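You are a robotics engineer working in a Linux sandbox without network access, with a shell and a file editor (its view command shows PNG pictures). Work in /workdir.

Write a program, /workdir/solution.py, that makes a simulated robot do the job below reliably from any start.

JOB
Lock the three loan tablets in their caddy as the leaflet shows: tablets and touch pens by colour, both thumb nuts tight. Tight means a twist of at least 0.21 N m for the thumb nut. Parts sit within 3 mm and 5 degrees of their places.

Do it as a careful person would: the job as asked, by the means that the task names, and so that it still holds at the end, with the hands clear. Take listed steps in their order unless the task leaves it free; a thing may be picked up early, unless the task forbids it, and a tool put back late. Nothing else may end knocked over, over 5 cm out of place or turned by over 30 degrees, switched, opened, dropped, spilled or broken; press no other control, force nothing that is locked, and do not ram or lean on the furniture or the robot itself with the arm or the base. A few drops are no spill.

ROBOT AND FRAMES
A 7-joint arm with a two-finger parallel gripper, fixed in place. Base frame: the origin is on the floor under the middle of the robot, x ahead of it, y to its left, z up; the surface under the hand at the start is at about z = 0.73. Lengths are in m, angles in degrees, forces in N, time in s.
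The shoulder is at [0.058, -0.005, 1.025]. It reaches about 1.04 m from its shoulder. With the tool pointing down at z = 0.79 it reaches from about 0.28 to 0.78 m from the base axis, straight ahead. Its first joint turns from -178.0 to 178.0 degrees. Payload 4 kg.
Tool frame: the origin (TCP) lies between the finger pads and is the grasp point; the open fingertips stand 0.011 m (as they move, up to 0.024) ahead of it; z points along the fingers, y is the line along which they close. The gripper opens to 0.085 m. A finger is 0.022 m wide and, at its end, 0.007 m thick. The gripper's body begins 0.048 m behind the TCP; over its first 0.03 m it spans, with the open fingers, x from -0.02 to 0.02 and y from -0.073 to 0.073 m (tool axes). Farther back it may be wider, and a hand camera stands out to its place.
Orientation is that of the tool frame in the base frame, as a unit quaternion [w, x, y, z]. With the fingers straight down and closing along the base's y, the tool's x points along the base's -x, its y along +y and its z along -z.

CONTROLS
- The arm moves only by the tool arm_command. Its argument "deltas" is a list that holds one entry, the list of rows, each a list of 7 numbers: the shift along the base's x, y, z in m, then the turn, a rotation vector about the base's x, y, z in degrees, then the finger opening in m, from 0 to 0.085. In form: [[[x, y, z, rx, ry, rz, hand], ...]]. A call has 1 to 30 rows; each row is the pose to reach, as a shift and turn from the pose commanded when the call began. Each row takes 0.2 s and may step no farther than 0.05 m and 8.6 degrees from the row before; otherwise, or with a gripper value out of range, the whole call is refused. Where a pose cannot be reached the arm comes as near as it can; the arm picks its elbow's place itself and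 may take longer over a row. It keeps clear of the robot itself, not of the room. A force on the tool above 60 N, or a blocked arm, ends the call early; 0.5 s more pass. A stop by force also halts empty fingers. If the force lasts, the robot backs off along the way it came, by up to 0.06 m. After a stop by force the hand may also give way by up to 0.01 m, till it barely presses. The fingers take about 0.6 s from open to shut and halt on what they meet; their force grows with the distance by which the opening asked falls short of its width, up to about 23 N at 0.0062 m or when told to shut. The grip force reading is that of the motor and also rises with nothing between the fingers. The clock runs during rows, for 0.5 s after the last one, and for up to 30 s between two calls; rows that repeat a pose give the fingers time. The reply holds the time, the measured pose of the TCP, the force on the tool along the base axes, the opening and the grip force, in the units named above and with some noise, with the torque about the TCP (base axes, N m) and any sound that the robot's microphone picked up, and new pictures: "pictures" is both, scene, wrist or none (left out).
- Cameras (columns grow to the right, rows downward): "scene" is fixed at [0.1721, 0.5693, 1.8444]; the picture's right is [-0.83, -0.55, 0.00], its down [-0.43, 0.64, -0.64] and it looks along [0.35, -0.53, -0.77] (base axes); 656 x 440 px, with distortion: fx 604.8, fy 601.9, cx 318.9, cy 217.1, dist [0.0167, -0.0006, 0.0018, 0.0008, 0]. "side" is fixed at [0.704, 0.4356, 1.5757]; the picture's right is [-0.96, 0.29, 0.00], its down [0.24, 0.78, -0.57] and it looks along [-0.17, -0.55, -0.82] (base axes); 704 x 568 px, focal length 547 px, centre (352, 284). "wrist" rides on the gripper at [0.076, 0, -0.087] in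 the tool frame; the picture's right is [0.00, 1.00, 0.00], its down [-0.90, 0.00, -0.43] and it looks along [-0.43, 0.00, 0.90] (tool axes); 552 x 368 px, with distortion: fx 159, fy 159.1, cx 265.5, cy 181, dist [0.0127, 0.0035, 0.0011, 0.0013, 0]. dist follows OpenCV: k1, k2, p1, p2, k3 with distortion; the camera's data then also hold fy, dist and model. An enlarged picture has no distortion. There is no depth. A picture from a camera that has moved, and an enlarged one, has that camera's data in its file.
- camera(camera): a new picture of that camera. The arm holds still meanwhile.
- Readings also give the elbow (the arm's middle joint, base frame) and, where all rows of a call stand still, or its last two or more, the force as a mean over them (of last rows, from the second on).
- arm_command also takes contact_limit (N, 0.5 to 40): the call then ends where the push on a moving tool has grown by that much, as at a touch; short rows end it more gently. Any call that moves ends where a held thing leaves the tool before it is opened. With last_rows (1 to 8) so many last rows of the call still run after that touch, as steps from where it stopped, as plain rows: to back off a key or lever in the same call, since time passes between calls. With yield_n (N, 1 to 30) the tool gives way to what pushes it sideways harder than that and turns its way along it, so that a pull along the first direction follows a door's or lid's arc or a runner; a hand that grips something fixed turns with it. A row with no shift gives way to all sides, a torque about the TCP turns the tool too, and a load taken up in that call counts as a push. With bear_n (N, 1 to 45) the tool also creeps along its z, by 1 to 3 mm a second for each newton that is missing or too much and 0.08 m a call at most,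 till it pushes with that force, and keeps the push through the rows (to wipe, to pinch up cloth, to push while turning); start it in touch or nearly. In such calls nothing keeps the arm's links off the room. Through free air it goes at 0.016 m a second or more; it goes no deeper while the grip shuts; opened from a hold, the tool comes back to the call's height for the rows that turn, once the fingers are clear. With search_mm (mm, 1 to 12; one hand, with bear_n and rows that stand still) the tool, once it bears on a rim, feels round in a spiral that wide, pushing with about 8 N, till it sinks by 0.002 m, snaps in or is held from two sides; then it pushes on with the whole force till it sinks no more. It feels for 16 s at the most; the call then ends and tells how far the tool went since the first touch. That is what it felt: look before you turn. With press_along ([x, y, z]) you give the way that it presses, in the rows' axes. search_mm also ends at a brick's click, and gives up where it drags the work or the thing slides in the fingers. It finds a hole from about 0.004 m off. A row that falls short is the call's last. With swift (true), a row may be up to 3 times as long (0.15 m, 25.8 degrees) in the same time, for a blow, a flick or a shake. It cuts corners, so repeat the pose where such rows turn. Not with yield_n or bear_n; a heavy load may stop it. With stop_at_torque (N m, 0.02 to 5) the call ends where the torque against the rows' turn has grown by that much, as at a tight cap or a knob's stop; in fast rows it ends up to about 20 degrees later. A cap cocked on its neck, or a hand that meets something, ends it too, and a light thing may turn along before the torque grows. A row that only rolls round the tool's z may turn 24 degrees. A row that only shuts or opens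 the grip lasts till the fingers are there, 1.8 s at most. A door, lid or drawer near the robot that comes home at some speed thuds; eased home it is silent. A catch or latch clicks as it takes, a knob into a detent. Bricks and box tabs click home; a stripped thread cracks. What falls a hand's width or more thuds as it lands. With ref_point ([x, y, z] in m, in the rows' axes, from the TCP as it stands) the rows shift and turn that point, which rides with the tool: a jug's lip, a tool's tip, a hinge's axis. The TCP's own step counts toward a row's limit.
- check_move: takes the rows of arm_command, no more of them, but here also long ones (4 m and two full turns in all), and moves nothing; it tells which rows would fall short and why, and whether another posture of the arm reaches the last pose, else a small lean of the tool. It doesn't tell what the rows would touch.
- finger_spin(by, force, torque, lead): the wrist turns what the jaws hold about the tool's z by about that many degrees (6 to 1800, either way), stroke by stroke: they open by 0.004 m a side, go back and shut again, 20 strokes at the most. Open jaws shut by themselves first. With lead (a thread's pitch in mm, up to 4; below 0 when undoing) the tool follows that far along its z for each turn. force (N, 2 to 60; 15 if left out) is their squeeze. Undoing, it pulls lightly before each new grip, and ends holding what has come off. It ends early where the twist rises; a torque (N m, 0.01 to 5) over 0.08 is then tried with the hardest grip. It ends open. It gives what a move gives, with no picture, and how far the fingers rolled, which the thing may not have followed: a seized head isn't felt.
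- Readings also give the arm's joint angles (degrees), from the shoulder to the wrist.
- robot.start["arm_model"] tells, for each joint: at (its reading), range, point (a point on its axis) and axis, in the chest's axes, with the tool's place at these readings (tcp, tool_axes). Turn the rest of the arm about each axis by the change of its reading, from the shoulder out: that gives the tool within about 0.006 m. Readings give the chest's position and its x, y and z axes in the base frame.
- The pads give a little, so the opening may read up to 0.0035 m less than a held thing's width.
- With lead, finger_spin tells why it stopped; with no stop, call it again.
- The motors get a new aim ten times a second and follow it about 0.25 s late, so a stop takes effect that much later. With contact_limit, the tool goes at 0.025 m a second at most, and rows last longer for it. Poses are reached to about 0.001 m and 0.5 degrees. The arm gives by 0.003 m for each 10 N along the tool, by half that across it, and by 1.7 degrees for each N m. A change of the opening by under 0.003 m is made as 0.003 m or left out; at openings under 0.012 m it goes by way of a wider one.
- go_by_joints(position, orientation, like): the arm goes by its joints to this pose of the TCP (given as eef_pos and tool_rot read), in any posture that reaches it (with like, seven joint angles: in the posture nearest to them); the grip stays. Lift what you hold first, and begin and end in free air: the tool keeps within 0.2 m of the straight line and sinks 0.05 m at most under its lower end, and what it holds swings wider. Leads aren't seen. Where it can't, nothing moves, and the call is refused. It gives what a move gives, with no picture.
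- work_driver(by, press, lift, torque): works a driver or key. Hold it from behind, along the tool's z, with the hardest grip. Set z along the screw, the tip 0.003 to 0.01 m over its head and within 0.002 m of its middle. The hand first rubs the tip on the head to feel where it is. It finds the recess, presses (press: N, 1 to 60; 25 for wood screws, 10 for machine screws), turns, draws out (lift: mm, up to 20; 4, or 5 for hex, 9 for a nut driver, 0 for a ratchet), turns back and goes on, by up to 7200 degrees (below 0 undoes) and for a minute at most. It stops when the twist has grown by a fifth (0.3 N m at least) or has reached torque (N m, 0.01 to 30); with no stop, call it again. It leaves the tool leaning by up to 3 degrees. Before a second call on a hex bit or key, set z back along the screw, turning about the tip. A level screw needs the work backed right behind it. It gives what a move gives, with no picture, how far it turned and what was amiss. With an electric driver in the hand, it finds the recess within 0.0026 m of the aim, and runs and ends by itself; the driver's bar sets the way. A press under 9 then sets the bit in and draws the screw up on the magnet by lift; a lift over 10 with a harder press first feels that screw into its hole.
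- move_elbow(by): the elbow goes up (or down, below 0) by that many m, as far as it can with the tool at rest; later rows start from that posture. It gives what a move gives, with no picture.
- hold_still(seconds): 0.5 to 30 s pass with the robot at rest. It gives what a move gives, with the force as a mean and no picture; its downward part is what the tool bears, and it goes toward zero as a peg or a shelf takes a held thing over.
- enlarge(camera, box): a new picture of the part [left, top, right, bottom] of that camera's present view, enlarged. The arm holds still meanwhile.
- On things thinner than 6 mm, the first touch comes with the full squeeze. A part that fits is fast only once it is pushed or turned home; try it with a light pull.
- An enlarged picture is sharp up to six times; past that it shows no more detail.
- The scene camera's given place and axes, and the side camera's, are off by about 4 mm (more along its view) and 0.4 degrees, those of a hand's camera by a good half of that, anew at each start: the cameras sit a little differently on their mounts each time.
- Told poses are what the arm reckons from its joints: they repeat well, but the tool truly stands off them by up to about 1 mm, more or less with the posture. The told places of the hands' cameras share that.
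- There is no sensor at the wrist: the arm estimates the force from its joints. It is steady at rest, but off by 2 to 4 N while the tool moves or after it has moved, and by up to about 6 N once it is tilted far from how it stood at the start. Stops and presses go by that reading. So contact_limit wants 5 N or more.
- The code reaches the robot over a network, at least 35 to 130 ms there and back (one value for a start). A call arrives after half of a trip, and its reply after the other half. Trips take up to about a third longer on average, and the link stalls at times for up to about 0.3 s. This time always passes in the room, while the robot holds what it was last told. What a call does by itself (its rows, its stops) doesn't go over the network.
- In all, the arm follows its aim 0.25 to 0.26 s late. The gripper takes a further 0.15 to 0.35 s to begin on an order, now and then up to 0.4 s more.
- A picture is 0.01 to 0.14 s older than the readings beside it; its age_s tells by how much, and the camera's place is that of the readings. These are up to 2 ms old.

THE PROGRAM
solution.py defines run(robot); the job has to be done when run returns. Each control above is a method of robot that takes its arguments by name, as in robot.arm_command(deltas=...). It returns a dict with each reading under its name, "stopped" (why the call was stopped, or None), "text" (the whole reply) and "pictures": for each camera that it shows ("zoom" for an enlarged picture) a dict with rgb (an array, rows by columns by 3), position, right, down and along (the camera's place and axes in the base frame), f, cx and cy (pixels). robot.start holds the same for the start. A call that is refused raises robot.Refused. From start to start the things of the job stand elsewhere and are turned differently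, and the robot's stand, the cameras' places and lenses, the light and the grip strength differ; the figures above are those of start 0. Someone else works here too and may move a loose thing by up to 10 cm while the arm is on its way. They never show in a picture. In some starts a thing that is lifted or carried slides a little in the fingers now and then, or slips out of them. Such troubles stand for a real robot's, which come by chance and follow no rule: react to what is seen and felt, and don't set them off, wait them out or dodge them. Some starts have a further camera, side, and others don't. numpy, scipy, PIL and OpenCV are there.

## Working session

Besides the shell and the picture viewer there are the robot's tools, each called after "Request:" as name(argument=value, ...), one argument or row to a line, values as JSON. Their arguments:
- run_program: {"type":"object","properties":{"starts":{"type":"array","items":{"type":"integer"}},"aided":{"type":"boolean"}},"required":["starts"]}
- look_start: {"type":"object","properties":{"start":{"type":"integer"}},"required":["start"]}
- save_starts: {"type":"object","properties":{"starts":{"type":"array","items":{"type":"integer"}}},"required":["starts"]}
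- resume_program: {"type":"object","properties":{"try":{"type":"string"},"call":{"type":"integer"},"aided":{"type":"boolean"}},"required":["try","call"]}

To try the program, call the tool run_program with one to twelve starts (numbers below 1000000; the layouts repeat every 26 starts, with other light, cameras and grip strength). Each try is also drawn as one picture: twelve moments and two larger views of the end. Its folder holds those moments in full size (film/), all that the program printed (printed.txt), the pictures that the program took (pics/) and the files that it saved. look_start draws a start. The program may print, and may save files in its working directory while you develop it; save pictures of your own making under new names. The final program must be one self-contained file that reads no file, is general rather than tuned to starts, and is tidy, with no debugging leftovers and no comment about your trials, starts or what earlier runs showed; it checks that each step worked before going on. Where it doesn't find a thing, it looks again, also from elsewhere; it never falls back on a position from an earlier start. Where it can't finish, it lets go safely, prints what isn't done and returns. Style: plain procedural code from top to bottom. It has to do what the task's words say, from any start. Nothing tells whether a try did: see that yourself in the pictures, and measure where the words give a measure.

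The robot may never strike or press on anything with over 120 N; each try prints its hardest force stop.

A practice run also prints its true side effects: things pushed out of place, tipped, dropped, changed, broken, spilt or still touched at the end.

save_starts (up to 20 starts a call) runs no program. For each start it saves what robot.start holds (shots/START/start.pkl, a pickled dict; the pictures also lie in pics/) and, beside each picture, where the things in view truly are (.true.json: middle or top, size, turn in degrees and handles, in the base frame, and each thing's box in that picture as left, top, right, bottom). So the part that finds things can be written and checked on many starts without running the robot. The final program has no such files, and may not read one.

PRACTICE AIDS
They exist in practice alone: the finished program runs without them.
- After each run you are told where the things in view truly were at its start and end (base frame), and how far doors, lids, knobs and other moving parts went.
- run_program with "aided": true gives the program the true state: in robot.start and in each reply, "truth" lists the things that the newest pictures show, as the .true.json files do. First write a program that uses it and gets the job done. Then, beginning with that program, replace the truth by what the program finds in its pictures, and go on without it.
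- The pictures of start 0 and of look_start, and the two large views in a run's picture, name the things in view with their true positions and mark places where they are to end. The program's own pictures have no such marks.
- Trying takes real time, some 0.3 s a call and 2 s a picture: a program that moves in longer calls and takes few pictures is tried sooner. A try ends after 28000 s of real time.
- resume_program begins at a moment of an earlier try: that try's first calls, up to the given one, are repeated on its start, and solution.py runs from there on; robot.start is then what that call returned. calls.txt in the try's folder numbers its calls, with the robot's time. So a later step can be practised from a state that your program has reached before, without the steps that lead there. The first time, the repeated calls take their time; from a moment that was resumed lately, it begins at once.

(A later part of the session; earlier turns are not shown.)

```bash
cd /workdir && cat src/c_vision.py src/e_motion.py
```

```text
# ---------------------------------------------------------------------------------------- pictures

# Where the hand camera sits on the tool by design; its axes are right, down and along.
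CAMERA_MOUNT = pose(0.0757, 0, -0.0871, pitch=-25.47) @ pose(yaw=90)


def told_camera(picture):
    frame = np.eye(4)
    axes = np.array([picture["right"], picture["down"], picture["along"]]).T
    frame[:3, :3] = Rotation.from_matrix(axes).as_matrix()
    frame[:3, 3] = picture["position"]
    return frame


def lens_of(picture):
    return np.array([[picture["f"], 0, picture["cx"]], [0, picture.get("fy", picture["f"]), picture["cy"]], [0, 0, 1]])


def as_view(picture):
    """A picture in linear light, with its lens and the pose of the tool that took it."""
    tool = shifted(told_camera(picture) @ inv(CAMERA_MOUNT), -world.camera_bias)
    light = (np.asarray(picture["rgb"], np.float32) / 255) ** 2.2
    return Record(light=cv2.GaussianBlur(light, (0, 0), 0.8), lens=lens_of(picture), tool=tool)


def seen_from(view, frame):
    """The place of a view's camera in a frame."""
    return (inv(frame) @ view.tool @ world.eye)[:3, 3]


def project(view, points, eye=None):
    local = apply(inv(view.tool @ (world.eye if eye is None else eye)), points) @ view.lens.T
    return local[:, :2] / np.maximum(local[:, 2:], 1e-3)


def enlarged_view(box):
    return as_view(world.robot.enlarge(camera="wrist", box=[int(value) for value in box])["pictures"]["zoom"])


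def take_view(points, margin=0.012):
    """An enlarged picture of the hand camera that shows these points and a margin around them."""
    size = np.array(world.picture_size)
    around = np.vstack([np.atleast_2d(points) + margin * direction(angle) for angle in (0, 90, 180, 270)])
    pixels = np.clip(project(Record(tool=world.tool, lens=world.lens), around), 0, size)
    low, high = pixels.min(0), pixels.max(0)
    half = size / 2 * np.clip(((high - low) / size).max(), 1 / 6, 0.9)
    middle = np.clip((low + high) / 2, half + 1, size - half - 1)
    return enlarged_view((*(middle - half), *(middle + half)))


def colour_maps(view):
    """For each colour of the job, how much each pixel looks like it; "dark" is a log brightness."""
    red, green, blue = np.log(view.light + 0.002).transpose(2, 0, 1)
    warm, cool = red - green, blue - green
    maps = {"pink": np.minimum(np.minimum(warm - 0.55, 1.7 - warm), cool + 0.02), "teal": -0.5 - warm,
            "yellow": np.minimum(-1.3 - cool, warm - 0.12), "red": np.minimum(warm - 1.4, 0.2 - cool)}
    maps = {name: np.clip(0.5 + value / 0.2, 0, 1) for name, value in maps.items()}
    maps["dark"] = -np.maximum(np.maximum(red, green), blue) / 1.5
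    return maps


def sample(view, image, points):
    columns, rows = project(view, points).astype(np.float32).T[:, None]
    return cv2.remap(image, columns, rows, cv2.INTER_LINEAR)[0]


def colour_share(view, colour, points):
    return float(sample(view, colour_maps(view)[colour], points).mean())


def spot(view, patches, yaws, least):
    """Rough poses on the table, best first, of a thing made of patches that stand out in colour.

    A patch is (its possible colours, its middle on the thing, its length, its width)."""
    step, maps = 0.002, colour_maps(view)
    camera = view.tool @ world.eye
    height, width = view.light.shape[:2]
    rays = np.array([[column, row, 1] for column in (0, width) for row in (0, height)]) @ (camera[:3, :3] @ inv(view.lens)).T
    corners = camera[:3, 3] + rays * ((TABLE - camera[2, 3]) / np.minimum(rays[:, 2], -0.3))[:, None]
    middle = corners.mean(0)
    half = int(min(norm(corners - middle, axis=1).max(), 0.5) / step)
    found = []
    for yaw in yaws:
        grid = pose(*middle[:2], world.table, yaw) @ pose(-half * step, -half * step)
        score = np.inf
        for colours, place, length, breadth in patches:
            plane = (inv(camera) @ grid @ pose(*place))[:3, [0, 1, 3]] * [step, step, 1]
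            boxes = [tuple(2 * int((side + more) / step / 2) + 1 for side in (length, breadth))
                     for more in (-0.002, 0.002, 0.012)]
            best = -np.inf
            for colour in colours:
                top = cv2.warpPerspective(maps[colour], view.lens @ plane, (2 * half, 2 * half),
                                          flags=cv2.INTER_LINEAR | cv2.WARP_INVERSE_MAP, borderMode=cv2.BORDER_REPLICATE)
                core, inner, outer = (cv2.boxFilter(top, -1, box, normalize=False) for box in boxes)
                areas = np.prod(boxes, axis=1)
                best = np.maximum(best, core / areas[0] - (outer - inner) / (areas[2] - areas[1]))
            score = np.minimum(score, best).astype(np.float32)
        peaks = (score > least) & (score == cv2.dilate(score, np.ones((11, 11))))
        found += [(score[row, column], grid @ pose(column * step, row * step)) for row, column in np.argwhere(peaks)]
    poses = []
    for _, frame in sorted(found, key=lambda item: -item[0]):
        if all(norm(frame[:3, 3] - other[:3, 3]) > 0.02 or abs(wrap(heading(frame) - heading(other))) > 30 for other in poses):
            poses.append(frame)
    return poses


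# ------------------------------------------------------------------------------------ edge fitting
# An outline is an array with one row for each point of an edge: the point, the edge's direction,
# the direction out of the shape, and the tone.

def line(start, end, tone, spacing=0.004):
    """A level edge with its shape on the left."""
    start, end = np.array(start, float), np.array(end, float)
    along = (end - start) / norm(end - start)
    count = max(3, int(norm(end - start) / spacing))
    return np.array([[*(start + (end - start) * (index + 0.5) / count), *along, along[1], -along[0], 0, *TONES[tone]]
                     for index in range(count)])


def strip(x, y, z, length, width, tone, corner=0.002):
    """The four edges of a level rectangle, short of its corners."""
    ahead, side, end = length / 2, width / 2, max(0.2 * width, width / 2 - corner)
    return np.vstack([line((x - ahead + corner, y - side, z), (x + ahead - corner, y - side, z), tone),
                      line((x + ahead - corner, y + side, z), (x - ahead + corner, y + side, z), tone),
                      line((x + ahead, y - end, z), (x + ahead, y + end, z), tone),
                      line((x - ahead, y + end, z), (x - ahead, y - end, z), tone)])


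def circle(x, y, z, diameter, tone):
    return np.array([[*([x, y, z] + direction(angle) * diameter / 2), *direction(angle + 90), *direction(angle), *TONES[tone]]
                     for angle in range(0, 360, 10)])


def placed(frame, outline):
    turn = frame[:3, :3].T
    return np.hstack([apply(frame, outline[:, :3]), outline[:, 3:6] @ turn, outline[:, 6:9] @ turn, outline[:, 9:]])


def first_hit(view, points, solids):
    """For the ray from the camera to each point, the share of the way at which it meets the first solid."""
    least = np.full(len(points), np.inf)
    for frame, low, high in solids:
        origin = seen_from(view, frame)
        rays = (apply(inv(frame), points) - origin + 1e-9)[:, None]
        first, second = (np.atleast_2d(low) - origin) / rays, (np.atleast_2d(high) - origin) / rays
        enter, leave = np.minimum(first, second).max(2), np.maximum(first, second).min(2)
        least = np.minimum(least, np.where((enter < leave) & (enter > 0), enter, np.inf).min(1))
    return least


def in_sight(view, points, solids):
    """Which of the points lie in the picture with none of the solids before them."""
    pixels = project(view, points)
    inside = ((pixels > 4) & (pixels < np.array(view.light.shape[1::-1]) - 5)).all(1)
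    return inside & (first_hit(view, points, solids) > 0.985)


def find_edges(view, outline, frame, reach):
    """For the points of an outline, the clearest edge of their tone within reach, where there is one."""
    points, along, out = np.hsplit(placed(frame, outline)[:, :9], 3)
    pixels = project(view, points)
    along, out = (project(view, points + 1e-4 * way) - pixels for way in (along, out))
    across = along[:, ::-1] * [1, -1] / norm(along, axis=1)[:, None]
    scale = (across * out).sum(1) / 1e-4
    across, scale = across * np.sign(scale)[:, None], np.maximum(abs(scale), 200)
    rows = np.arange(len(points))

    def sides(offsets):
        """The colours just inside and just outside of each offset."""
        samples = [cv2.remap(view.light, (pixels[:, None] + (offsets + shift)[..., None] * across[:, None]).astype(np.float32),
                             None, cv2.INTER_CUBIC, borderMode=cv2.BORDER_REPLICATE) for shift in (-0.9, -0.4, 0.4, 0.9)]
        return np.maximum(samples[0] + samples[1], 0) / 2, np.maximum(samples[2] + samples[3], 0) / 2

    # The edge is picked by its tone, and then pinned down where the light changes fastest.
    offsets = np.linspace(-1, 1, 41) * (reach * scale[:, None] + 1.5)
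    inside, outside = sides(offsets)
    contrast = (np.log((inside + 0.01) / (outside + 0.01)) * outline[:, None, 9:]).sum(2)
    peak = contrast.argmax(1)
    clear = (contrast[rows, peak] > 0.035) & (peak > 0) & (peak < 40)
    offsets = offsets[rows, peak][:, None] + np.linspace(-2, 2, 41)
    inside, outside = sides(offsets)
    step = ((inside - outside) * (inside - outside)[:, 20:21]).sum(2)
    offset = offsets[rows, step.argmax(1)]
    return Record(view=view, points=outline[clear, :3], pixels=(pixels + offset[:, None] * across)[clear],
                  across=(across / scale[:, None])[clear])


def misfit(edges, frame, eye=None):
    """How far, in the room, each point lies beside the edge that was found for it."""
    return ((project(edges.view, apply(frame, edges.points), eye) - edges.pixels) * edges.across).sum(1)


def nudge(change):
    return pose(*change[:3], yaw=change[5], pitch=change[4], roll=change[3])


def solve(misfits, spread, reach):
    """The change of parameters, each likely within its spread, that brings most misfits to nought."""
    spread = np.array(spread, float)
    free = np.flatnonzero(spread)

    def change(values):
        return np.bincount(free, values, len(spread)) * spread

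    def residuals(values):
        errors = misfits(change(values)) / (reach / 4)
        return np.concatenate([np.sign(errors) * np.sqrt(np.log1p(errors ** 2)), values])

    return change(least_squares(residuals, np.zeros(len(free)), max_nfev=15).x)


def fit(view, outline, frame, spread, solids=(), reach=0.004):
    """Moves a pose until its outline lies on the picture's edges.

    The spread tells how far the pose may be off along and about its own axes.  The result tells the
    share of the visible outline that fits, and the support: the share of the whole outline."""
    for scope in np.minimum(reach, (reach, max(reach / 2, 0.002), 0.0015, 0.0008)):
        visible = outline[in_sight(view, apply(frame, outline[:, :3]), solids)]
        if len(visible) < 10:
            return Record(pose=frame, share=0.0, support=0.0, edges=None)
        edges = find_edges(view, visible, frame, scope)
        frame = frame @ nudge(solve(lambda change: misfit(edges, frame @ nudge(change)), spread, scope))
    count = (abs(misfit(edges, frame)) < np.maximum(0.0005, 0.7 * norm(edges.across, axis=1))).sum()
    return Record(pose=frame, share=count / max(len(visible), 0.04 * len(outline)), support=count / len(outline), edges=edges)


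def best_fit(fits):
    return max(fits, key=lambda found: found.support, default=Record(pose=None, share=0.0, support=0.0))


# ------------------------------------------------------------------------------------------ moving

def posture(tool):
    """The joint angles for a pose of the tool with the elbow on top, or None if it is out of easy reach."""
    wrist = apply(tool, (0, 0, -HAND))
    span = norm(wrist - SHOULDER)
    if not 0.26 < span < 0.725:
        return None
    rise = np.arcsin((wrist[2] - SHOULDER[2]) / span) + np.arccos((UPPER_ARM ** 2 + span ** 2 - FOREARM ** 2) / (2 * UPPER_ARM * span))
    shoulder = 90 - np.degrees(rise)
    elbow = np.degrees(np.arccos((span ** 2 - UPPER_ARM ** 2 - FOREARM ** 2) / (2 * UPPER_ARM * FOREARM)))
    hand = pose(yaw=bearing(wrist), pitch=shoulder + elbow).T @ tool
    swivel, bend, roll = np.degrees([np.arctan2(-hand[1, 2], hand[0, 2]), np.arccos(hand[2, 2]), np.arctan2(hand[2, 1], hand[2, 0])])
    if abs(swivel) > 90:
        swivel, bend, roll = wrap(swivel + 180), -bend, wrap(roll + 180)
    if not -50 < bend < 110 or abs(roll) > 170:
        return None
    return [bearing(wrist), shoulder, 0.0, elbow, swivel, bend, roll]


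def body(kind=None, hold=None):
    """Points of the gripper and of a part in it, by default the one that it holds, in the tool's frame."""
    if kind is None and world.held is None:
        return gripper_points(world.opening)
    if kind is None:
        kind, hold = world.held.kind, world.hold
    return np.vstack([gripper_points(kind.opening), corners(inv(hold), kind.size)])


def lifted(tool, points):
    """The pose raised until the points pass over everything, leaned towards the robot if its reach asks for it."""
    placed_points = apply(tool, points)
    foot = placed_points[placed_points[:, 2] < placed_points[:, 2].min() + 0.001].mean(0)
    pivot = pose(*foot, bearing(foot))
    for lean in range(0, 31, 3):
        leaned = pivot @ pose(pitch=-lean) @ inv(pivot) @ tool
        leaned = raised(leaned, max(0, CLEAR - apply(leaned, points)[:, 2].min()))
        if posture(leaned) is not None:
            return leaned
    return raised(tool, max(0, CLEAR - foot[2]))


def room(tool):
    """How far, up to 0.02, the gripper keeps from the furniture in a pose; below nought if out of reach."""
    return -1.0 if posture(tool) is None else min(0.02, clearance(apply(tool, body()), furniture()))


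def note(reply):
    """Keeps the readings of a reply."""
    world.tool = pose(*reply["eef_pos"])
    world.tool[:3, :3] = Rotation.from_quat(np.roll(reply["tool_rot"], -1)).as_matrix()
    world.gap, world.joints = reply["finger_gap"], reply["joint angles"]
    return reply


def turn_between(start, end):
    return Rotation.from_matrix(end[:3, :3] @ start[:3, :3].T).as_rotvec(degrees=True)


def blend(start, end, share):
    frame = shifted(start, share * (end - start)[:3, 3])
    frame[:3, :3] = Rotation.from_rotvec(share * turn_between(start, end), degrees=True).as_matrix() @ start[:3, :3]
    return frame


def send(poses, bound=False, **options):
    """One call of the arm through these poses; tells why it was stopped, if it was.

    Half of what the tool then misses is made up for in the next call, unless it is bound by something."""
    rows = [[*(frame - world.aim)[:3, 3], *turn_between(world.aim, frame), world.opening] for frame in poses]
    reply = note(world.robot.arm_command(deltas=[np.array(rows).tolist()], **options))
    bound = bound or world.held is not None and world.held.seated
    world.aim = world.tool if reply["stopped"] else blend(poses[-1], world.tool, 0 if bound else 0.5)
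    return reply["stopped"]


def glide(path, step, **options):
    """Takes the tool along a path, given as a function from 0 to 1, starting and ending softly."""
    samples = [path(share) for share in np.linspace(0, 1, 13)]
    rows = 1.6 * 12 * max(max(norm((end - start)[:3, 3]) / step, norm(turn_between(start, end)) / 7.5)
                          for start, end in zip(samples, samples[1:]))
    calls = int(rows / 28) + 1
    shares = (1 - np.cos(np.linspace(0, np.pi, int(rows / calls) + 3)[1:])) / 2
    for call in range(calls):
        stopped = send([path((call + share) / calls) for share in (*shares, 1)], **options)
        if stopped:
            return stopped
    return None


def arc(start, end, inward=0.0):
    """The path between two poses round the robot, with the wrist turning the way that it can."""
    ends = [np.array([bearing(frame[:3, 3]), radius(frame[:3, 3]), frame[2, 3], wrap(heading(frame) - bearing(frame[:3, 3]))])
            for frame in (start, end)]
    attitudes = [pose(yaw=-heading(frame)) @ shifted(frame, -frame[:3, 3]) for frame in (start, end)]

    def path(share):
        angle, distance, height, turn = ends[0] + share * (ends[1] - ends[0])
        place = SHOULDER + (distance - inward * np.sin(np.pi * share)) * direction(angle)
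        return pose(*place[:2], height, angle + turn) @ blend(*attitudes, share)

    return path


def move(target, step=0.03, inward=0.0, **options):
    """Moves through free air."""
    for bulge in (inward, 0.0):
        stopped = glide(arc(world.aim, target, bulge), step, **options)
        if stopped:
            raise Setback(f"the arm was stopped on its way ({stopped})")
        if norm((world.tool - target)[:3, 3]) < 0.002 and norm(turn_between(world.tool, target)) < 1.5:
            return
    if norm((world.tool - target)[:3, 3]) > 0.005 or norm(turn_between(world.tool, target)) > 3:
        raise Setback("the arm fell short of its pose")


def travel(target):
    """Goes up, across above everything and down to a pose."""
    start, end = lifted(world.aim, body()), lifted(target, body())
    if start[2, 3] > world.aim[2, 3] + 0.002:
        move(start)
    inward = max((0, 0.04, 0.08, -0.04, 0.14),
                 key=lambda bulge: min(room(arc(start, end, bulge)(share)) for share in np.linspace(0.1, 0.9, 9)))
    move(end, inward=inward)
    if end[2, 3] > target[2, 3] + 0.0005:
        move(target, 0.02)


def set_fingers(opening):
    world.opening = opening
    return send([world.aim] * 3)


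def high_pose(angle, distance=0.42, tilt=25):
    return pose(*(SHOULDER + distance * direction(angle))[:2], 1.17) @ tool_down(angle, tilt)


def straighten_arm():
    """Brings the empty hand high up, with the elbow on top and the wrist in the middle of its range."""
    with suppress(Setback):
        move(raised(world.aim, np.clip(1.1 - world.aim[2, 3], 0, CLEAR + 0.06 - apply(world.aim, body())[:, 2].min()).clip(0)))
    target = high_pose(bearing(world.tool[:3, 3]), tilt=10)
    orientation = np.roll(Rotation.from_matrix(target[:3, :3]).as_quat(), 1)
    note(world.robot.go_by_joints(position=target[:3, 3].tolist(), orientation=orientation.tolist(), like=posture(target)))
    world.aim = world.tool


def look_at(point, yaw=None, tilt=10, height=1.06):
    """Takes the camera as nearly over a point as the arm can."""
    angle = bearing(point)
    turn = 0 if yaw is None else wrap(2 * (yaw - angle)) / 2
    if world.held is None:
        world.opening, tilts = WIDE, (tilt, -10, 0, 20, 30, 40)
    else:
        tilts = (np.degrees(np.arcsin(world.hold[2, 0])),)
    choices = product((0, 0.03, 0.06, 0.1, 0.15, 0.2, -0.04, -0.08, -0.14), tilts, (1, 0.5, 0))
    for back, slope, share in sorted(choices, key=lambda choice: 900 * abs(choice[0]) + abs(choice[1] - tilt) - choice[2] * abs(turn)):
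        camera = pose(*(point - back * direction(angle))[:2], height)
        tool = camera @ tool_down(angle + share * turn, slope) @ pose(*-CAMERA_MOUNT[:3, 3])
        tool = raised(tool, max(0, CLEAR - apply(tool, body())[:, 2].min()))
        if room(tool) >= 0.02:
            return travel(tool)
    raise Setback("the camera cannot be brought over the place")
```

```bash
cd /workdir && cat src/f_find.py src/f_stray.py
```

```text
# ----------------------------------------------------------------------------------- finding things

def survey(near):
    """Views over the table from high up, beginning on the side of a point."""
    stations = [(angle, 0.42, 25, (127, 30, 403, 214)) for angle in (0, -40, 40, -75, 75)]
    stations += [(angle, 0.33, 5, (127, 30, 403, 214)) for angle in (0, -50, 50)]
    stations += [(angle, 0.6, 30, (127, 50, 403, 234)) for angle in (-15, 15, -45, 45, -70, 70)]
    for angle, distance, tilt, box in sorted(stations, key=lambda station: abs(station[0] - bearing(near)) + 700 * abs(station[1] - 0.42)):
        if world.held is None:
            world.opening = WIDE
        tool = lifted(high_pose(angle, distance, tilt), body())
        if room(tool) >= 0.02:
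            travel(tool)
            world.views.append(enlarged_view(box))
            yield world.views[-1]


def views_round(point):
    """A wide view from above a place where something has been, and then views from elsewhere."""
    look_at(point, height=1.12)
    yield take_view([*point[:2], world.table], 0.2)
    yield from survey(point)


def base_view(base):
    return take_view(corners(base @ pose(-0.014), (0.264, 0.208, 0)))


def fit_base(view, base, reach, spread=(0.005, 0.005, 0.0005, 0, 0, 2)):
    known, world.base = world.base, base
    found = fit(view, base_outline(), base, spread, blockers(view), reach)
    world.base = known
    return found


def spot_base(view):
    """The best fit of the base among the places where its three rings show in a row."""
    rings = np.vstack([circle(PEN_HOLES, row, 0, 0.024, colour) for colour, row in COLOUR_ROWS.items()])
    rough = [fit(view, rings, raised(frame, BASE_HEIGHT) @ pose(), (0.01, 0.01, 0, 0, 0, 5), reach=0.006).pose
             for frame in spot(view, BASE_PATCHES, range(0, 360, 5), 0.3)[:3]]
    return best_fit(fit_base(view, frame @ pose(PEN_HOLES, yaw=yaw) @ pose(-PEN_HOLES), 0.005, (0.005, 0.005, 0.003, 0, 0, 2))
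                    for frame in rough for yaw in (0, -2, 2))


def track_base(reach=0.004):
    """Takes the base's pose from a new picture; tells whether it was still about where it was thought."""
    found = fit_base(base_view(world.base), world.base, reach)
    if found.share > 0.5 and found.support > 0.08:
        world.base = found.pose
        world.base[2, 3] = world.table + BASE_HEIGHT
    return found.share > 0.5


def find_base():
    last = world.base
    for view in survey(np.array([0.5, -0.1, TABLE])) if last is None else views_round(last[:3, 3]):
        found = spot_base(view)
        if found.share > 0.35:
            world.base = found.pose
            look_at(world.base[:3, 3], heading(world.base))
            if track_base(0.006):
                return
            world.base = last
    raise Setback("the caddy's base was not found")


def fit_fingers():
    set_fingers(0.0)
    view = take_view(apply(world.tool, finger_outline()[:, :3]))
    spread = (0.003, 0.003, 0.003, 0.5, 0.5, 0.5)
    return best_fit(fit(view, finger_outline(), view.tool @ pose(x, y), spread, reach=0.003)
                    for x, y in product((0, -0.004, 0.004), (0, -0.003, 0.003)))


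def calibrate():
    """Finds how the hand camera truly sits, from pictures of the base from all sides and of the fingers."""
    sights = []
    for turn, tilt in ((0, 10), (70, 5), (0, 35), (-70, 5)):
        middle = apply(world.base, (-0.014, 0, 0))
        look_at(middle, bearing(middle) + turn, tilt)
        view = base_view(world.base)
        sights.append(best_fit(fit_base(view, world.base @ pose(x, y), 0.005, (0.005, 0.005, 0.005, 0.5, 0.5, 1))
                               for x, y in ((0, 0), (0.004, 0), (-0.004, 0), (0, 0.004), (0, -0.004))))
        if sights[-1].share < 0.6:
            raise Setback("the base is no longer where it was")
    fingers = fit_fingers()
    if fingers.share < 0.7:
        raise Setback("the fingers were not made out")
    base = pose(*world.base[:2, 3], TABLE + BASE_HEIGHT, heading(world.base))

    def eye(change):
        return CAMERA_MOUNT @ nudge(change[6:12]) @ np.diag([1, 1, 1 + change[12], 1])

    def misfits(change):
        slack = change[13:].reshape(-1, 6)      # the arm stands a little off each told pose
        return np.concatenate([2 * misfit(fingers.edges, fingers.edges.view.tool, eye(change))]
                              + [misfit(sight.edges, base @ nudge(change), nudge(off) @ eye(change)) / 3
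                                 for sight, off in zip(sights, slack)])

    spread = [0.01, 0.01, 0.0008, 0, 0, 2, 0.0022, 0.0022, 0.004, 0.25, 0.25, 0.25, 0.007]
    change = solve(misfits, spread + len(sights) * [0.0004, 0.0004, 0.0004, 0.08, 0.08, 0.08], 0.02 / 25)
    world.eye, world.base = eye(change), base @ nudge(change)
    world.table = world.base[2, 3] - BASE_HEIGHT


def fit_part(view, part, frame, solids, reach=0.004, lengthwise=0.004):
    cocked = part.kind is BAR and part.seated       # one end of it may hang on a post
    spread = (0 if part.kind is TABLET else lengthwise, 0.004, 0.005 * cocked, 0, 3 * cocked, 0 if part.kind.turns is ANY_TURN else 2)
    for scope in (0.008 if cocked else reach, 0.002):
        found = fit(view, part_outline(part.kind, part.colour, seen_from(view, frame), part.seated), frame, spread, solids, scope)
        frame = found.pose
    return found


def stands_out(view, part, frame):
    """Whether a plate's top edge differs in its tone from both of its sides."""
    length, width, height = part.kind.size

    def tones(y):
        points = apply(frame, [(x, y, height) for x in np.linspace(-0.4, 0.4, 21) * length])
        return np.log(sample(view, view.light, points) + 0.01) @ TONES[part.colour or "light"]

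    return all(max(np.median(tones(0) - tones(side * (width / 2 + aside))) for aside in (0.0015, 0.0035, 0.0055)) > 0.19
               for side in (-1, 1))


def top_of(kind, frame):
    return corners(frame, kind.size)[1::2]


def colour_at(view, points):
    shares = {colour: colour_share(view, colour, points) for colour in COLOUR_ROWS}
    return max(shares, key=shares.get) if max(shares.values()) > 0.5 else None


def fit_rack(view, frames):
    return best_fit(fit(view, rack_outline(seen_from(view, frame)), frame, (0.01, 0.01, 0, 0, 0, 3), reach=0.007) for frame in frames)


def spot_rack(view):
    """The pose of the rack if it shows at a place where three coloured tablets stand side by side."""
    for frame in spot(view, RACK_PATCHES, range(0, 180, 4), 0.25)[:8]:
        outward = frame @ pose(yaw=0 if abs(wrap(heading(frame) - bearing(frame[:3, 3]))) < 90 else 180)
        found = fit_rack(view, [outward @ pose(x) for x in (0, -0.012, 0.012, -0.024, 0.024)])
        if found.support > 0.35:
            return found.pose
    return None


def stock_rack(view):
    """Tells the dividers, tablets and pens in the rack apart; false if some are not there."""
    for part, row in zip(parts_of(DIVIDER), RACK_DIVIDERS):
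        part.pose = world.rack @ pose(0, row, RACK_FLOOR)
    places = [(TABLET, (0, row)) for row in RACK_TABLETS] + [(PEN, place) for place in RACK_PENS]
    for kind, place in places:
        frame = world.rack @ pose(*place, RACK_FLOOR)
        length, width, height = kind.size
        colour = colour_at(view, apply(frame, [(x * length, 0, height - 0.002) for x in (-0.2, 0, 0.2)]))
        if kind is TABLET and colour_at(view, apply(frame, [(x, width / 2, height - 0.02) for x in (-0.04, 0, 0.04)])) != colour:
            frame = frame @ pose(yaw=180)       # the screen is on a tablet's -y side
        for part in parts_of(kind):
            if part.colour == colour:
                part.pose = frame
    return all(part.pose is not None for part in parts_of(TABLET) + parts_of(PEN))


def find_rack():
    for view in chain(world.views[::-1], survey(np.array([0.5, 0.1, TABLE]))):
        rough = spot_rack(view)
        if rough is not None:
            look_at(apply(rough, (0, 0.1, 0)), heading(rough), height=1.1)
            view = take_view(corners(rough @ pose(0, 0.08), (0.24, 0.27, 0.138)))
            found = fit_rack(view, [rough @ pose(x, y) for x, y in product(np.linspace(-0.03, 0.03, 7), (0, -0.008, 0.008))])
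            if found.support > 0.45:
                world.rack = found.pose
                if stock_rack(view):
                    return
                world.rack = None
    raise Setback("the rack with the tablets was not found")


def spot_loose(view, part):
    """Fits of a loose part wherever its colour and size show, best first, leaving out known things and other kits."""
    kind = part.kind
    taken = surroundings(part)
    frames = [frame for frame in spot(view, LOOSE_PATCHES[kind.name], range(0, 180, 4) if kind is BAR else (0,), 0.3)
              if norm((frame - world.rack)[:3, 3]) < KIT_RADIUS and clearance(apply(frame, [(0, 0, kind.size[2] / 2)]), taken) > 0.004]
    return sorted((fit_part(view, part, frame, [], 0.008 if kind is BAR else 0.005) for frame in frames[:25]), key=lambda found: -found.support)


def inspect(part, frame):
    """The pose of a part as its top shows it near a place under the camera, or None if it is not there."""
    view = take_view(top_of(part.kind, frame), 0.02)
    solids = blockers(view, part)
    found = fit_part(view, part, frame, solids)
    if found.share < 0.7:
        angles = (90, 270) if part.kind in PLATES else range(0, 360, 45)
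        found = best_fit([found, *(fit_part(view, part, frame @ pose(*0.007 * direction(angle)), solids) for angle in angles)])
    if found.share < 0.7 and part.kind.name in LOOSE_PATCHES and not part.seated:
        found = best_fit([found, *spot_loose(view, part)])
    there = found.share > 0.4 and stands_out(view, part, found.pose) if part.kind in PLATES else found.share > 0.6
    return found.pose if there else None


def inspect_place(part, frame):
    """Looks down on a place outside the caddy."""
    part.seated = False
    look_at(frame[:3, 3], None if part.kind.turns is ANY_TURN else heading(frame))
    return inspect(part, frame)


def inspect_seat(part):
    """Looks down on a part's seat; a pen from a little aside, so that its top stands out from its ring."""
    part.seated = True
    for _ in range(2):
        seat = world.base @ part.seat
        look_at(apply(seat, (0.06 if part.kind is PEN else 0, 0, 0)), heading(world.base))
        if track_base():
            break
        find_base()
    seat = raised(world.base @ part.seat, max(0, part.rise))
    found = inspect(part, seat)
    part.seated = found is not None and found[2, 3] < seat[2, 3] + 0.0035
    return found


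def search(part, views):
    """Looks for a loose part in some views and checks each likely place from above."""
    tried = []
    for view in views:
        for found in spot_loose(view, part)[:3]:
            if found.support > 0.52 and all(norm(found.pose[:3, 3] - place) > 0.015 for place in tried):
                tried.append(found.pose[:3, 3])
                confirmed = inspect_place(part, found.pose)
                if confirmed is not None:
                    return confirmed
    return None


# ------------------------------------------------------------------------ finding a part that fell

def tone_of(part):
    return part.colour or {DIVIDER.name: "pale", SLEEVE.name: "dark", BAR.name: "red", NUT.name: "yellow"}[part.kind.name]


def hull_points(kind):
    """The corners of the convex body of a part, as far as it has the part's colour."""
    length, width, height = kind.size
    if kind.turns is ANY_TURN:
        return np.vstack([circle(0, 0, z, width, "dark")[:, :3] for z in (PEN_TIP * (kind is PEN), height)])
    if kind is BAR:
        return corners(np.eye(4), kind.size)
    foot = kind.corner if kind is TABLET else 0.003
    return np.array([(end * (length / 2 - bend + bend * np.cos(angle)), y, z + up * bend * (np.sin(angle) - 1))
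                     for end, y, angle in product((-1, 1), (-width / 2, width / 2), np.linspace(0, np.pi / 2, 7))
                     for z, up, bend in ((height, 1, kind.corner), (0, -1, foot))])


def silhouette(part, camera):
    """The outline of a part in any pose, for a camera at this place in the part's frame."""
    points = hull_points(part.kind)
    rays = (points - camera) / norm(points - camera, axis=1)[:, None]
    flat = rays @ np.linalg.svd(rays.mean(0)[None])[2][1:].T
    ring = cv2.convexHull(flat.astype(np.float32), returnPoints=False).ravel()
    ring = np.append(ring, ring[0])
    way = np.append(0, np.cumsum(norm(np.diff(flat[ring], axis=0), axis=1)))
    stations = np.linspace(0, way[-1], 160, endpoint=False)
    places = np.array([np.interp(stations, way, column) for column in points[ring].T]).T
    along = np.diff(points[ring], axis=0)[np.searchsorted(way, stations, "right") - 1]
    out = np.cross(along, places - camera)
    out *= np.sign(((places - points.mean(0)) * out).sum(1))[:, None]
    return np.hstack([places, along / norm(along, axis=1)[:, None], out / norm(out, axis=1)[:, None], np.tile(TONES[tone_of(part)], (160, 1))])


def evidence(view, part):
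    """How much each pixel speaks for the part (up to 0.5) or against it, given what else is known to show there."""
    red, green, blue = np.log(view.light + 0.002).transpose(2, 0, 1)
    if part.kind is DIVIDER:
        table = green > np.median(green)
        cool = cv2.GaussianBlur(blue - red, (0, 0), 1.5)
        likeness = np.minimum.reduce([(cool - np.median(cool[table]) - 0.14) / 0.2, (green - np.median(green[table]) + 0.9) / 0.4,
                                      (0.35 - abs(red - green - 0.1)) / 0.2])
    elif part.kind is SLEEVE:
        likeness = (np.median(green) - np.maximum(red, blue) - 1.2) / 0.6
    else:
        likeness = colour_maps(view)[tone_of(part)] - 0.5
    height, width = green.shape
    pixels = np.array([(column, row, 1) for row in np.arange(1.5, height, 4) for column in np.arange(1.5, width, 4)])
    points = apply(view.tool @ world.eye, pixels @ inv(view.lens).T)
    alike = [block(place_of(other), other.kind.size) for other in world.parts
             if other is not part and place_of(other) is not None and tone_of(other) == tone_of(part)]

    def shown(solids):
        mask = np.isfinite(first_hit(view, points, solids)).reshape(len(range(2, height + 1, 4)), -1).astype(np.uint8)
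        return cv2.resize(cv2.dilate(mask, np.ones((2, 2))), (width, height), interpolation=cv2.INTER_LINEAR) > 0

    hiding = [solid for solid in blockers(view, part) if np.max(apply(solid[0], np.atleast_2d(solid[2]))[:, 2]) > TABLE + 0.04]
    gain = np.clip(likeness, -0.5, 0.5)
    gain[shown(hiding) & (gain < 0)] = 0
    gain[shown([*alike, *furniture()[3:], hiding[-1]])] = 0
    return gain.astype(np.float32)


def cover(part, views, gains, centres, turns):
    """For many poses of a part's middle at once: how much evidence its body covers in the views."""
    length, width, height = part.kind.size
    size = np.array([length, width, height - PEN_TIP * (part.kind is PEN)])
    counts = np.maximum(1, np.round(size / np.prod(size) ** (1 / 3) * 3.6)).astype(int)
    inside = np.array(list(product(*[(np.arange(count) + 0.5) / count - 0.5 for count in counts]))) * size
    points = (centres[:, None] + inside @ turns.transpose(0, 2, 1)).reshape(-1, 3)
    total = 0
    for view, gain in zip(views, gains):
        columns, rows = project(view, points).astype(np.float32).T.reshape(2, len(centres), -1)
        rays = centres - seen_from(view, np.eye(4))
        area = abs(np.einsum("ni,nij->nj", rays / norm(rays, axis=1)[:, None], turns)) @ (1 / size) * size.min()
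        total = total + area * cv2.remap(gain, columns, rows, cv2.INTER_LINEAR).mean(1)
    return total / len(views)


def guess_pose(part, views, gains, pixel):
    """The pose that best explains a patch of colour round a pixel of the first view, found by random search."""
    random, count = np.random.default_rng(0), 600
    length, width, height = part.kind.size
    camera = views[0].tool @ world.eye
    ray = camera[:3, :3] @ inv(views[0].lens) @ [*pixel, 1]
    centres = camera[:3, 3] + np.outer((world.table + random.uniform(0, 0.09, count) - camera[2, 3]) / ray[2], ray)
    turns = Rotation.random(count, random).as_matrix()
    for scatter in np.geomspace(1, 0.04, 24):
        best = np.argsort(-cover(part, views, gains, centres, turns))[:count // 10]
        centres, turns = np.repeat(centres[best], 10, 0), np.repeat(turns[best], 10, 0)
        steps = scatter * random.normal(size=(count, 6)) * (np.arange(count) % 10 > 0)[:, None]
        centres = centres + steps[:, :3] * 0.08 * max(part.kind.size)
        turns = Rotation.from_rotvec(steps[:, 3:] * 0.3).as_matrix() @ turns
        centres[:, 2] = np.maximum(centres[:, 2], world.table + abs(turns[:, 2]) @ part.kind.size / 2 - 0.006)
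    frame = pose(*centres[0])
    frame[:3, :3] = turns[0]
    return frame


def fit_stray(part, views, frame, reach=0.006):
    """Moves a pose until the part's silhouette lies on the edges of all the views."""
    middle = pose(z=part.kind.size[2] / 2)
    spread = (0.005, 0.005, 0.005, 5, 5, 0 if part.kind.turns is ANY_TURN else 5)

    def moved(change):
        return frame @ middle @ nudge(change) @ inv(middle)

    for scope in np.minimum(reach, (reach, 0.004, 0.002, 0.001)):
        outlines = [silhouette(part, seen_from(view, frame)) for view in views]
        visible = [outline[in_sight(view, apply(frame, outline[:, :3]), blockers(view, part))] for view, outline in zip(views, outlines)]
        edges = [find_edges(view, outline, frame, scope) for view, outline in zip(views, visible) if len(outline)]
        if not edges:
            return Record(pose=frame, share=0.0, support=0.0)
        frame = moved(solve(lambda change: np.concatenate([misfit(found, moved(change)) for found in edges]), spread, scope))
    count = sum((abs(misfit(found, frame)) < np.maximum(0.0005, 0.7 * norm(found.across, axis=1))).sum() for found in edges)
    return Record(pose=frame, share=count / sum(map(len, visible)), support=count / sum(map(len, outlines)))


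def tip_darkness(views, frame):
    """How dark the place is at which a pen in this pose has its tip."""
    return np.mean([sample(view, colour_maps(view)["dark"], apply(frame, [(0, 0, 0.006), (0, 0, 0.009)])) for view in views])


def spot_stray(part, views):
    """Fits of a part in any pose to the largest patches of its colour that are not accounted for, best first."""
    gains = [evidence(view, part) for view in views]
    fits = []
    for first in range(len(views)):
        order = np.roll(np.arange(len(views)), -first)
        _, _, stats, middles = cv2.connectedComponentsWithStats(cv2.morphologyEx((gains[first] > 0.1).astype(np.uint8), cv2.MORPH_OPEN, np.ones((3, 3))))
        sides = np.sort(part.kind.size)[1:] * views[first].lens[0, 0] / 0.32
        for index in np.argsort(abs(np.log(stats[1:, 4] / np.prod(sides))))[:3] + 1:
            middle = guess_pose(part, [views[k] for k in order], [gains[k] for k in order], middles[index])
            ends = [middle @ pose(roll=roll) @ pose(z=-(part.kind.size[2] + PEN_TIP * (part.kind is PEN)) / 2) for roll in (0, 180)]
            both = [fit_stray(part, views, frame) for frame in ends]
            fits.append(max(both, key=lambda found: tip_darkness(views, found.pose) if part.kind is PEN else found.support))
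    return sorted(fits, key=lambda found: -found.support)


def views_about(points, aside):
    """Views of some points from above and from three sides."""
    views = []
    for x, y in ((0, 0), (0, aside), (0, -aside), (-aside, 0)):
        with suppress(Setback):
            look_at(points.mean(0) + world.rack[:3, :3] @ [x, y, 0])
            views.append(take_view(points, 0.015))
    return views


def settle(kind, frame):
    """Takes out of a fitted pose what cannot be seen or cannot be: a round part's roll, which of two like
    ends is the top, and a slight lean of something that stands on a flat face."""
    middle, axis = middle_of(kind, frame), frame[:3, 2]
    if kind is DIVIDER:
        return frame if frame[2, 1] < 0 else frame @ pose(yaw=180)      # its y side is underneath
    if kind is BAR and abs(axis[2]) > 0.99:
        return pose(*middle[:2], ground(middle), heading(frame))
    if kind in (SLEEVE, NUT) and abs(axis[2]) > 0.8:
        return pose(*middle[:2], ground(middle))
    if kind.turns is not ANY_TURN:
        return frame
    if axis[2] < -0.5 or kind is SLEEVE and axis @ (SHOULDER - middle) < 0:
        axis = -axis
    return pose(*middle, np.degrees(np.arctan2(axis[1], axis[0])), np.degrees(np.arccos(axis[2]))) @ pose(z=-kind.size[2] / 2)


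def inspect_stray(part, frame):
    """The pose of a part that leans or lies near a pose, from close views, or None if it is not there."""
    views = views_about(corners(frame, part.kind.size), 0.12)
    found = fit_stray(part, views, fit_stray(part, views, settle(part.kind, frame)).pose, 0.002)
    return settle(part.kind, found.pose) if found.share > 0.55 and found.support > 0.3 else None


def search_stray(part, places):
    """Looks round some places for a part in any pose."""
    for place in places:
        views = views_about(corners(pose(*place[:2], world.table), (0.33, 0.33, 0.1)), 0.17)
        for rough in spot_stray(part, views)[:2]:
            found = inspect_stray(part, rough.pose) if rough.support > 0.18 else None
            if found is not None:
                return found
    return None


def locate(part):
    """Makes sure where a part is: where it was last seen, in its seat, standing anywhere or fallen over."""
    last, found = part.pose, None
    if last is not None and not part.seated:
        leaning = not upright(last) or part.kind is PEN and part.fell is not None
        found = inspect_stray(part, last) if leaning else inspect_place(part, last)
    if last is not None and found is None:
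        found = inspect_seat(part)
    if found is None and part.kind.name in LOOSE_PATCHES:
        found = search(part, chain(world.views[::-1], survey(world.rack[:3, 3])) if last is None else views_round(last[:3, 3]))
    if found is None and last is not None:
        middle = last[:3, 3] if part.fell is None else part.fell
        around = [middle + 0.22 * direction(bearing(middle) + angle) for angle in (180, 90, 270, 135, 225)]
        found = search_stray(part, [middle, last[:3, 3], world.base[:3, 3], *around])
    if found is None:
        raise Setback("it was not found")
    part.pose = found
```

```bash
cd /workdir && cat src/g_steps.py
```

```text
# ---------------------------------------------------------------------------------- choosing a grip

def grip_poses(kind, tilt, depth, offset, lean):
    """The tool in a part's frame as it takes the part, and once the part has lined up with the pads."""
    sine = np.sin(np.radians(tilt))
    anchor = -0.012 * sine          # the point of the fingertip's edge that is over the offset
    height = kind.size[2] - depth + PAD * abs(sine) + anchor * sine + kind.opening / 2 * abs(np.sin(np.radians(lean)))
    return [pose(offset, 0, height) @ tool_down(0, tilt, roll) @ pose(-anchor, 0, -FINGERTIP) for roll in (lean, 0)]


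def ease(kind, frame, hold, rise, solids):
    """Rates a grip on a part that is to rise straight up from a pose.

    The rating is the room round the gripper in mm, up to 4, less a little for an awkward arm."""
    low, high = frame @ hold, raised(frame @ hold, rise)
    joints = posture(low)
    if joints is None or posture(high) is None:
        return -np.inf
    top = lifted(high, body(kind, hold))
    lean = norm(turn_between(high, top))
    if posture(top) is None:
        return -np.inf
    tools = [low] + [blend(high, top, share) for share in (0.15, 0.3, 0.5) if lean > 1]
    points = np.vstack([apply(tool, gripper_points(kind.opening)) for tool in tools])
    room_left = clearance(points, solids) * (points[:, 2].min() > world.table - 0.0005)
    return 1000 * min(room_left, 0.004) - (joints[6] / 170) ** 2 - max(0, 20 - joints[5]) / 50 - lean / 30


def near(solids, frame):
    return [solid for solid in solids if clearance(raised(frame, 0.05)[None, :3, 3], [solid]) < 0.22]


def ease_in_caddy(part, turn, hold, solids):
    sweep = (0, -30, -60) if part.kind is NUT else (0,)
    return min(ease(part.kind, world.base @ part.seat @ pose(yaw=turn + more), hold, part.kind.entry + 0.012, solids) for more in sweep)


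def grip_choices(part):
    """Tilts, depths, offsets and leans.  A fallen pen or sleeve is taken aslant, with the corners of the pads."""
    kind = part.kind
    if part.pose[2, 2] > 0.7:
        return list(product((0, 8, -8, 16, -16, 24, 32, 40), kind.depths, kind.offsets, kind.leans))
    tilts = np.radians([45, 55, 65] if kind in (PEN, SLEEVE) else [])
    offsets = (PAD + 0.012 * np.sin(tilts)) * np.cos(tilts) - kind.size[1] / 2 + 0.0007
    return [(way * np.degrees(tilt), kind.depths[0] + 0.008, -way * offset, 0) for tilt, offset in zip(tilts, offsets) for way in (1, -1)]


def choose_grip(part):
    """The grip that has most room both where the part is and in the caddy, or None if there is none."""
    kind = part.kind
    at_start, at_seat = (near(surroundings(part), frame) for frame in (part.pose, world.base @ part.seat))

    def cost(choice):
        tilt, depth, offset, lean = choice
        return 0.015 * abs(tilt) + 3 * (1 - depth / kind.depths[0]) ** 2 + 60 * (kind.depths[0] - depth) + 35 * abs(offset) + 0.05 * abs(lean)

    best = Record(rating=-np.inf, ease=-np.inf)
    for choice in sorted(grip_choices(part), key=cost):
        if best.rating > 4 - cost(choice):
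            break
        taking, hold = grip_poses(kind, *choice)
        starts = {turn: ease(kind, part.pose @ pose(yaw=turn), taking, DRAW_OUT, at_start) for turn in kind.turns}
        if max(starts.values()) - cost(choice) <= best.rating or max(starts.values()) < 0.1:
            continue
        seats = {turn: ease_in_caddy(part, turn, hold, at_seat) for turn in kind.turns}
        if kind is TABLET or part.seated:
            start = seat = max(kind.turns, key=lambda turn: min(starts[turn], seats[turn]))
        else:
            start, seat = max(starts, key=starts.get), max(seats, key=seats.get)
        least = min(starts[start], seats[seat])
        if least - cost(choice) > best.rating and least >= 0.1:
            best = Record(rating=least - cost(choice), ease=least, choice=choice, start=start, seat=seat, taking=taking, hold=hold)
    return best if best.ease > 0 else None


# ------------------------------------------------------------------------------ taking and fitting

def holding(kind):
    return abs(world.gap - kind.size[1]) < 0.003


def carry_to(frame):
    """The pose of the tool that puts the held part into a pose."""
    return frame @ world.hold


def height_over(frame):
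    """How far the held part is above a pose."""
    return world.tool[2, 3] - carry_to(frame)[2, 3]


def seat_of(part):
    """The pose that the held part is to have in the caddy."""
    return world.base @ part.seat @ pose(yaw=world.grip.seat)


def close_on(frame, tool):
    """Shuts the fingers on a part, and notes by how much the tool has missed its pose in the part's frame."""
    world.hold = shifted(world.grip.hold, (inv(frame) @ world.tool - tool)[:3, 3] * [1, 0, 1])
    set_fingers(0.0)


def grasp(part, grip):
    """Grips a part, after a last look between the fingers if it stands upright."""
    kind, rise = part.kind, grip.choice[1] + 0.014
    world.opening, world.grip = kind.opening, grip
    across = part.pose[:3, :3] @ direction(grip.start + 90)
    back = [0, 0, 1] - across * across[2]
    travel(shifted(part.pose @ pose(yaw=grip.start) @ grip.taking, rise * back))
    if upright(part.pose):
        view = take_view(top_of(kind, part.pose))
        found = fit_part(view, part, part.pose, blockers(view, part), 0.003, 0 if kind is DIVIDER else 0.004)
        if found.share > 0.55:
            part.pose = found.pose
        elif found.share < 0.3 and not part.seated:
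            raise Setback("it is no longer where it was")
    frame = part.pose @ pose(yaw=grip.start)
    move(shifted(frame @ grip.taking, (rise - 0.008) * back), 0.005)
    move(frame @ grip.taking, 0.004, contact_limit=8)
    close_on(frame, grip.taking)
    if world.gap < kind.size[1] - 0.003:
        raise Setback("the fingers shut on nothing")
    world.held = part


def lift(part):
    """Draws the held part up.  Leaning jaws are first centred on it, so that it does not jam in its slot."""
    _, depth, _, lean = world.grip.choice
    aside = 0.6 * depth * np.tan(np.radians(lean)) * (part.kind in PLATES)
    frame = part.pose @ pose(yaw=world.grip.start)
    stopped = glide(lambda share: raised(frame @ pose(0, aside * min(1, 6 * share)) @ world.grip.taking, share * DRAW_OUT), 0.005)
    if stopped or not holding(part.kind):
        raise Setback(f"it did not come up flat between the fingers ({stopped})")
    move(lifted(world.aim, body()), 0.02)


def let_go():
    """Opens the fingers a little and draws them straight up."""
    kind, world.held = world.held.kind, None
    set_fingers(kind.opening)
    move(raised(world.aim, kind.depths[0] + 0.01), 0.01)
    move(lifted(world.aim, body()))


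def push(poses, **options):
    """Takes the held part through poses until it meets something; tells whether it did."""
    stopped = send([carry_to(frame) for frame in poses], **options)
    if not holding(world.held.kind):
        raise Setback("it has left the fingers")
    return bool(stopped)


def lower(frame, step):
    """Lowers the held part towards a pose until it meets something; how far above the pose it then is."""
    glide(arc(world.aim, carry_to(frame)), step, contact_limit=8)
    if not holding(world.held.kind):
        raise Setback("it has left the fingers")
    return height_over(frame)


def wiggle_down(start, depth, across, along=0.0):
    """Lowers the held part from a pose by some depth, wiggling it so that it finds its opening."""
    phases = np.arange(1, 31) * np.pi / 3
    swell = np.minimum(1, np.minimum(phases, phases[-1] - phases) / np.pi)
    return not push([raised(start @ pose(size * along * np.cos(phase), size * across * np.sin(phase)), -depth * phase / phases[-1])
                     for phase, size in zip(phases, swell)], contact_limit=12)


def slot_in(kind, seat):
    """Puts one corner of the held plate into its slot, draws it against the slot's end and lowers the rest."""
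    half, slope = kind.size[0] / 2, np.degrees(0.0056 / kind.size[0])

    def cornered(depth, shift, share=1.0):
        return seat @ pose(shift - half, 0, SLOT_DEPTH - depth, pitch=-share * slope) @ pose(half)

    stations = [cornered(0.0035, 0.002), cornered(0.0035, -0.0022), cornered(0.011, -0.0018), cornered(0.013, 0, 0)]
    move(carry_to(cornered(-0.016, 0.002)), 0.004)
    if lower(cornered(-0.002, 0.002), 0.002) > 0.002 or not wiggle_down(cornered(-0.002, 0.002), 0.0055, 0.002):
        return
    if not push([blend(start, end, share) for start, end in zip(stations, stations[1:]) for share in np.linspace(0, 1, 8)[1:]], contact_limit=12):
        lower(seat, 0.002)


def square_up(part):
    """Stands the held plate on the caddy beside its slot, grips it anew and sees where its end is."""
    seat = seat_of(part)
    stand = raised(shifted(seat, world.base[:3, 1] * (0.009 if part.seat[1, 3] <= 0 else -0.009)), SLOT_DEPTH)
    move(carry_to(raised(seat, SLOT_DEPTH + 0.022)), 0.004)
    move(carry_to(raised(stand, 0.022)), 0.004)
    lower(stand, 0.002)
    stand = stand @ pose((inv(stand) @ world.tool @ inv(world.hold))[0, 3])
    set_fingers(part.kind.opening)
    move(stand @ world.grip.hold, 0.003)
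    close_on(stand, world.grip.hold)
    if not holding(part.kind):
        raise Setback("it has left the fingers")
    frame = world.tool @ inv(world.hold)
    view = take_view(top_of(part.kind, frame)[2:], 0.02)
    found = fit(view, plate_end(part.kind, part.colour or "light", seen_from(view, frame), 1)[0], frame, (0.01, 0, 0, 0, 0, 0), reach=0.007)
    if found.support > 0.7:
        world.hold = inv(found.pose) @ world.tool
    move(raised(world.aim, 0.016), 0.004)


def insert_plate(part):
    for shift in (0, 0, 0, 0.002, -0.002):
        slot_in(part.kind, seat_of(part) @ pose(shift))
        if height_over(seat_of(part)) < part.kind.slack:
            return
        square_up(part)
        if not track_base(0.0015):
            break
    raise Setback("it does not go into its slot")


def work_down(frame, entry):
    """Lowers the held part into a pose, wiggling it into its opening and past any ledge on the way."""
    move(carry_to(raised(frame, entry + 0.016)), 0.004)
    left = entry + 0.002 + lower(raised(frame, entry + 0.002), 0.002)
    for _ in range(2):
        if left > 0.001 and wiggle_down(raised(frame, left), min(0.006, left), 0.0015, 0.0015):
            left = lower(frame, 0.003)
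    for _ in range(4):
        if world.held.kind in (SLEEVE, BAR) and world.held.kind.slack < height_over(frame) < entry - 0.005:
            push([world.aim @ inv(world.hold)] * 3, search_mm=2, bear_n=6, press_along=[0, 0, -1])
    return height_over(frame)


def insert_peg(part):
    """Lowers a pen into its hole or a part over its post, trying along the pads where it lands on the rim."""
    kind = part.kind
    bottom = THREAD if kind is NUT else 0
    for shift in (0, 0.002, -0.002, 0.004, -0.004, 0.006, -0.006, 0.008, -0.008)[:9 if kind is PEN else 3]:
        if work_down(seat_of(part) @ pose(shift, 0, bottom), kind.entry - bottom) < kind.slack:
            return
    raise Setback("it does not go in")


def insert(part):
    """Brings the held part over its place and lowers it in."""
    for _ in range(2):
        travel(carry_to(raised(seat_of(part), part.kind.entry + 0.018)))
        if track_base(0.0015):
            break
        find_base()
        if ease_in_caddy(part, world.grip.seat, world.hold, surroundings(part)) < 0.1:
            put_back(part)
            raise Setback("the base has been moved to where this grip does not do")
    (insert_plate if part.kind in PLATES else insert_peg)(part)
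    part.seated, part.rise = True, np.clip(height_over(seat_of(part)), 0, THREAD) if part.kind is NUT else 0


def put_back(part):
    """Puts the held part down where it was taken from."""
    frame = part.pose @ pose(yaw=world.grip.start)
    travel(carry_to(raised(frame, DRAW_OUT + 0.01)))
    if part.kind.name in LOOSE_PATCHES or not upright(frame):
        lower(frame, 0.002)
    else:
        for shift in (0, 0.003, -0.003, 0.006, -0.006):
            if work_down(frame @ pose(shift), RACK_TOP - RACK_FLOOR) < 0.01:
                break
    let_go()


# -------------------------------------------------------------------------------- tightening a nut

def stroke_of(part):
    """The angles between which the tool has room and reach to turn round the nut's post."""
    seat, ends = world.base @ part.seat, []
    solids = near(surroundings(part), seat)
    for way in (5, -5):
        angle = world.grip.seat
        while abs(angle - world.grip.seat) < 80 and ease(NUT, seat @ pose(yaw=angle + way), world.hold, THREAD, solids) > 0.1:
            angle += way
        ends.append(angle)
    return ends


def angle_round(seat, near_angle):
    """How the tool is turned round a post."""
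    return near_angle + wrap(heading(inv(seat) @ world.aim @ inv(world.hold)) - near_angle)


def turn_round(seat, angle, height, **options):
    """Turns the tool round a post to an angle, as it goes to a height above the nut's seat.

    Tells whether the twist stopped it."""
    start = np.array([(world.aim - carry_to(seat))[2, 3], angle_round(seat, angle)])

    def path(share):
        rise, turn = start + share * ([height, angle] - start)
        return carry_to(seat @ pose(z=rise, yaw=turn))

    stopped = glide(path, 0.03, **options)
    if stopped and "torque" not in stopped:
        raise Setback(f"the hand was stopped as it turned ({stopped})")
    if norm((world.tool @ inv(world.hold) - seat)[:2, 3]) > 0.004:
        raise Setback("the post is no longer where it was")
    return bool(stopped)


def pads_slip(seat, start):
    """Turns the nut in small steps.  If it stays behind, the pads ride over its corners and the fingers part."""
    gaps = [world.gap]
    for step in range(6, 43, 6):
        turn_round(seat, start - step, 0)
        gaps.append(world.gap)
    return (gaps - np.minimum.accumulate(gaps)).max() > 0.00055


def screw_down(part):
    """Turns the held nut down its post stroke by stroke.

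    It is tight when it bears the twist, and again right at the start of the next stroke, or when it holds
    against the slipping pads of the hardest grip, which takes more.  The twist reads the worse the more the
    tool is tilted, so the limit is raised whenever it is reached by a nut that still has to be running free."""
    seat, (start, end) = world.base @ part.seat, stroke_of(part)
    limit, borne, slipping = TIGHT + 0.4 * abs(world.hold[2, 0]), False, False
    while part.rise > -0.005:
        angle = angle_round(seat, end)
        resisted = turn_round(seat, end, max(0, part.rise - PITCH * (angle - end) / 360), stop_at_torque=limit)
        stroke = angle - angle_round(seat, end)
        part.rise -= PITCH * max(stroke, 15) / 360
        if slipping or borne and resisted and stroke < 20:
            part.tight = True
            return
        borne = resisted and part.rise < 0.002
        if resisted and not borne:
            limit += 0.1
        set_fingers(NUT.opening)
        turn_round(seat, start, max(0, part.rise))
        set_fingers(0.0)
        if not holding(NUT):
            raise Setback("it is no longer on its post")
        slipping = part.rise < 0 and not resisted and pads_slip(seat, start)
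    raise Setback("it does not come tight")
```

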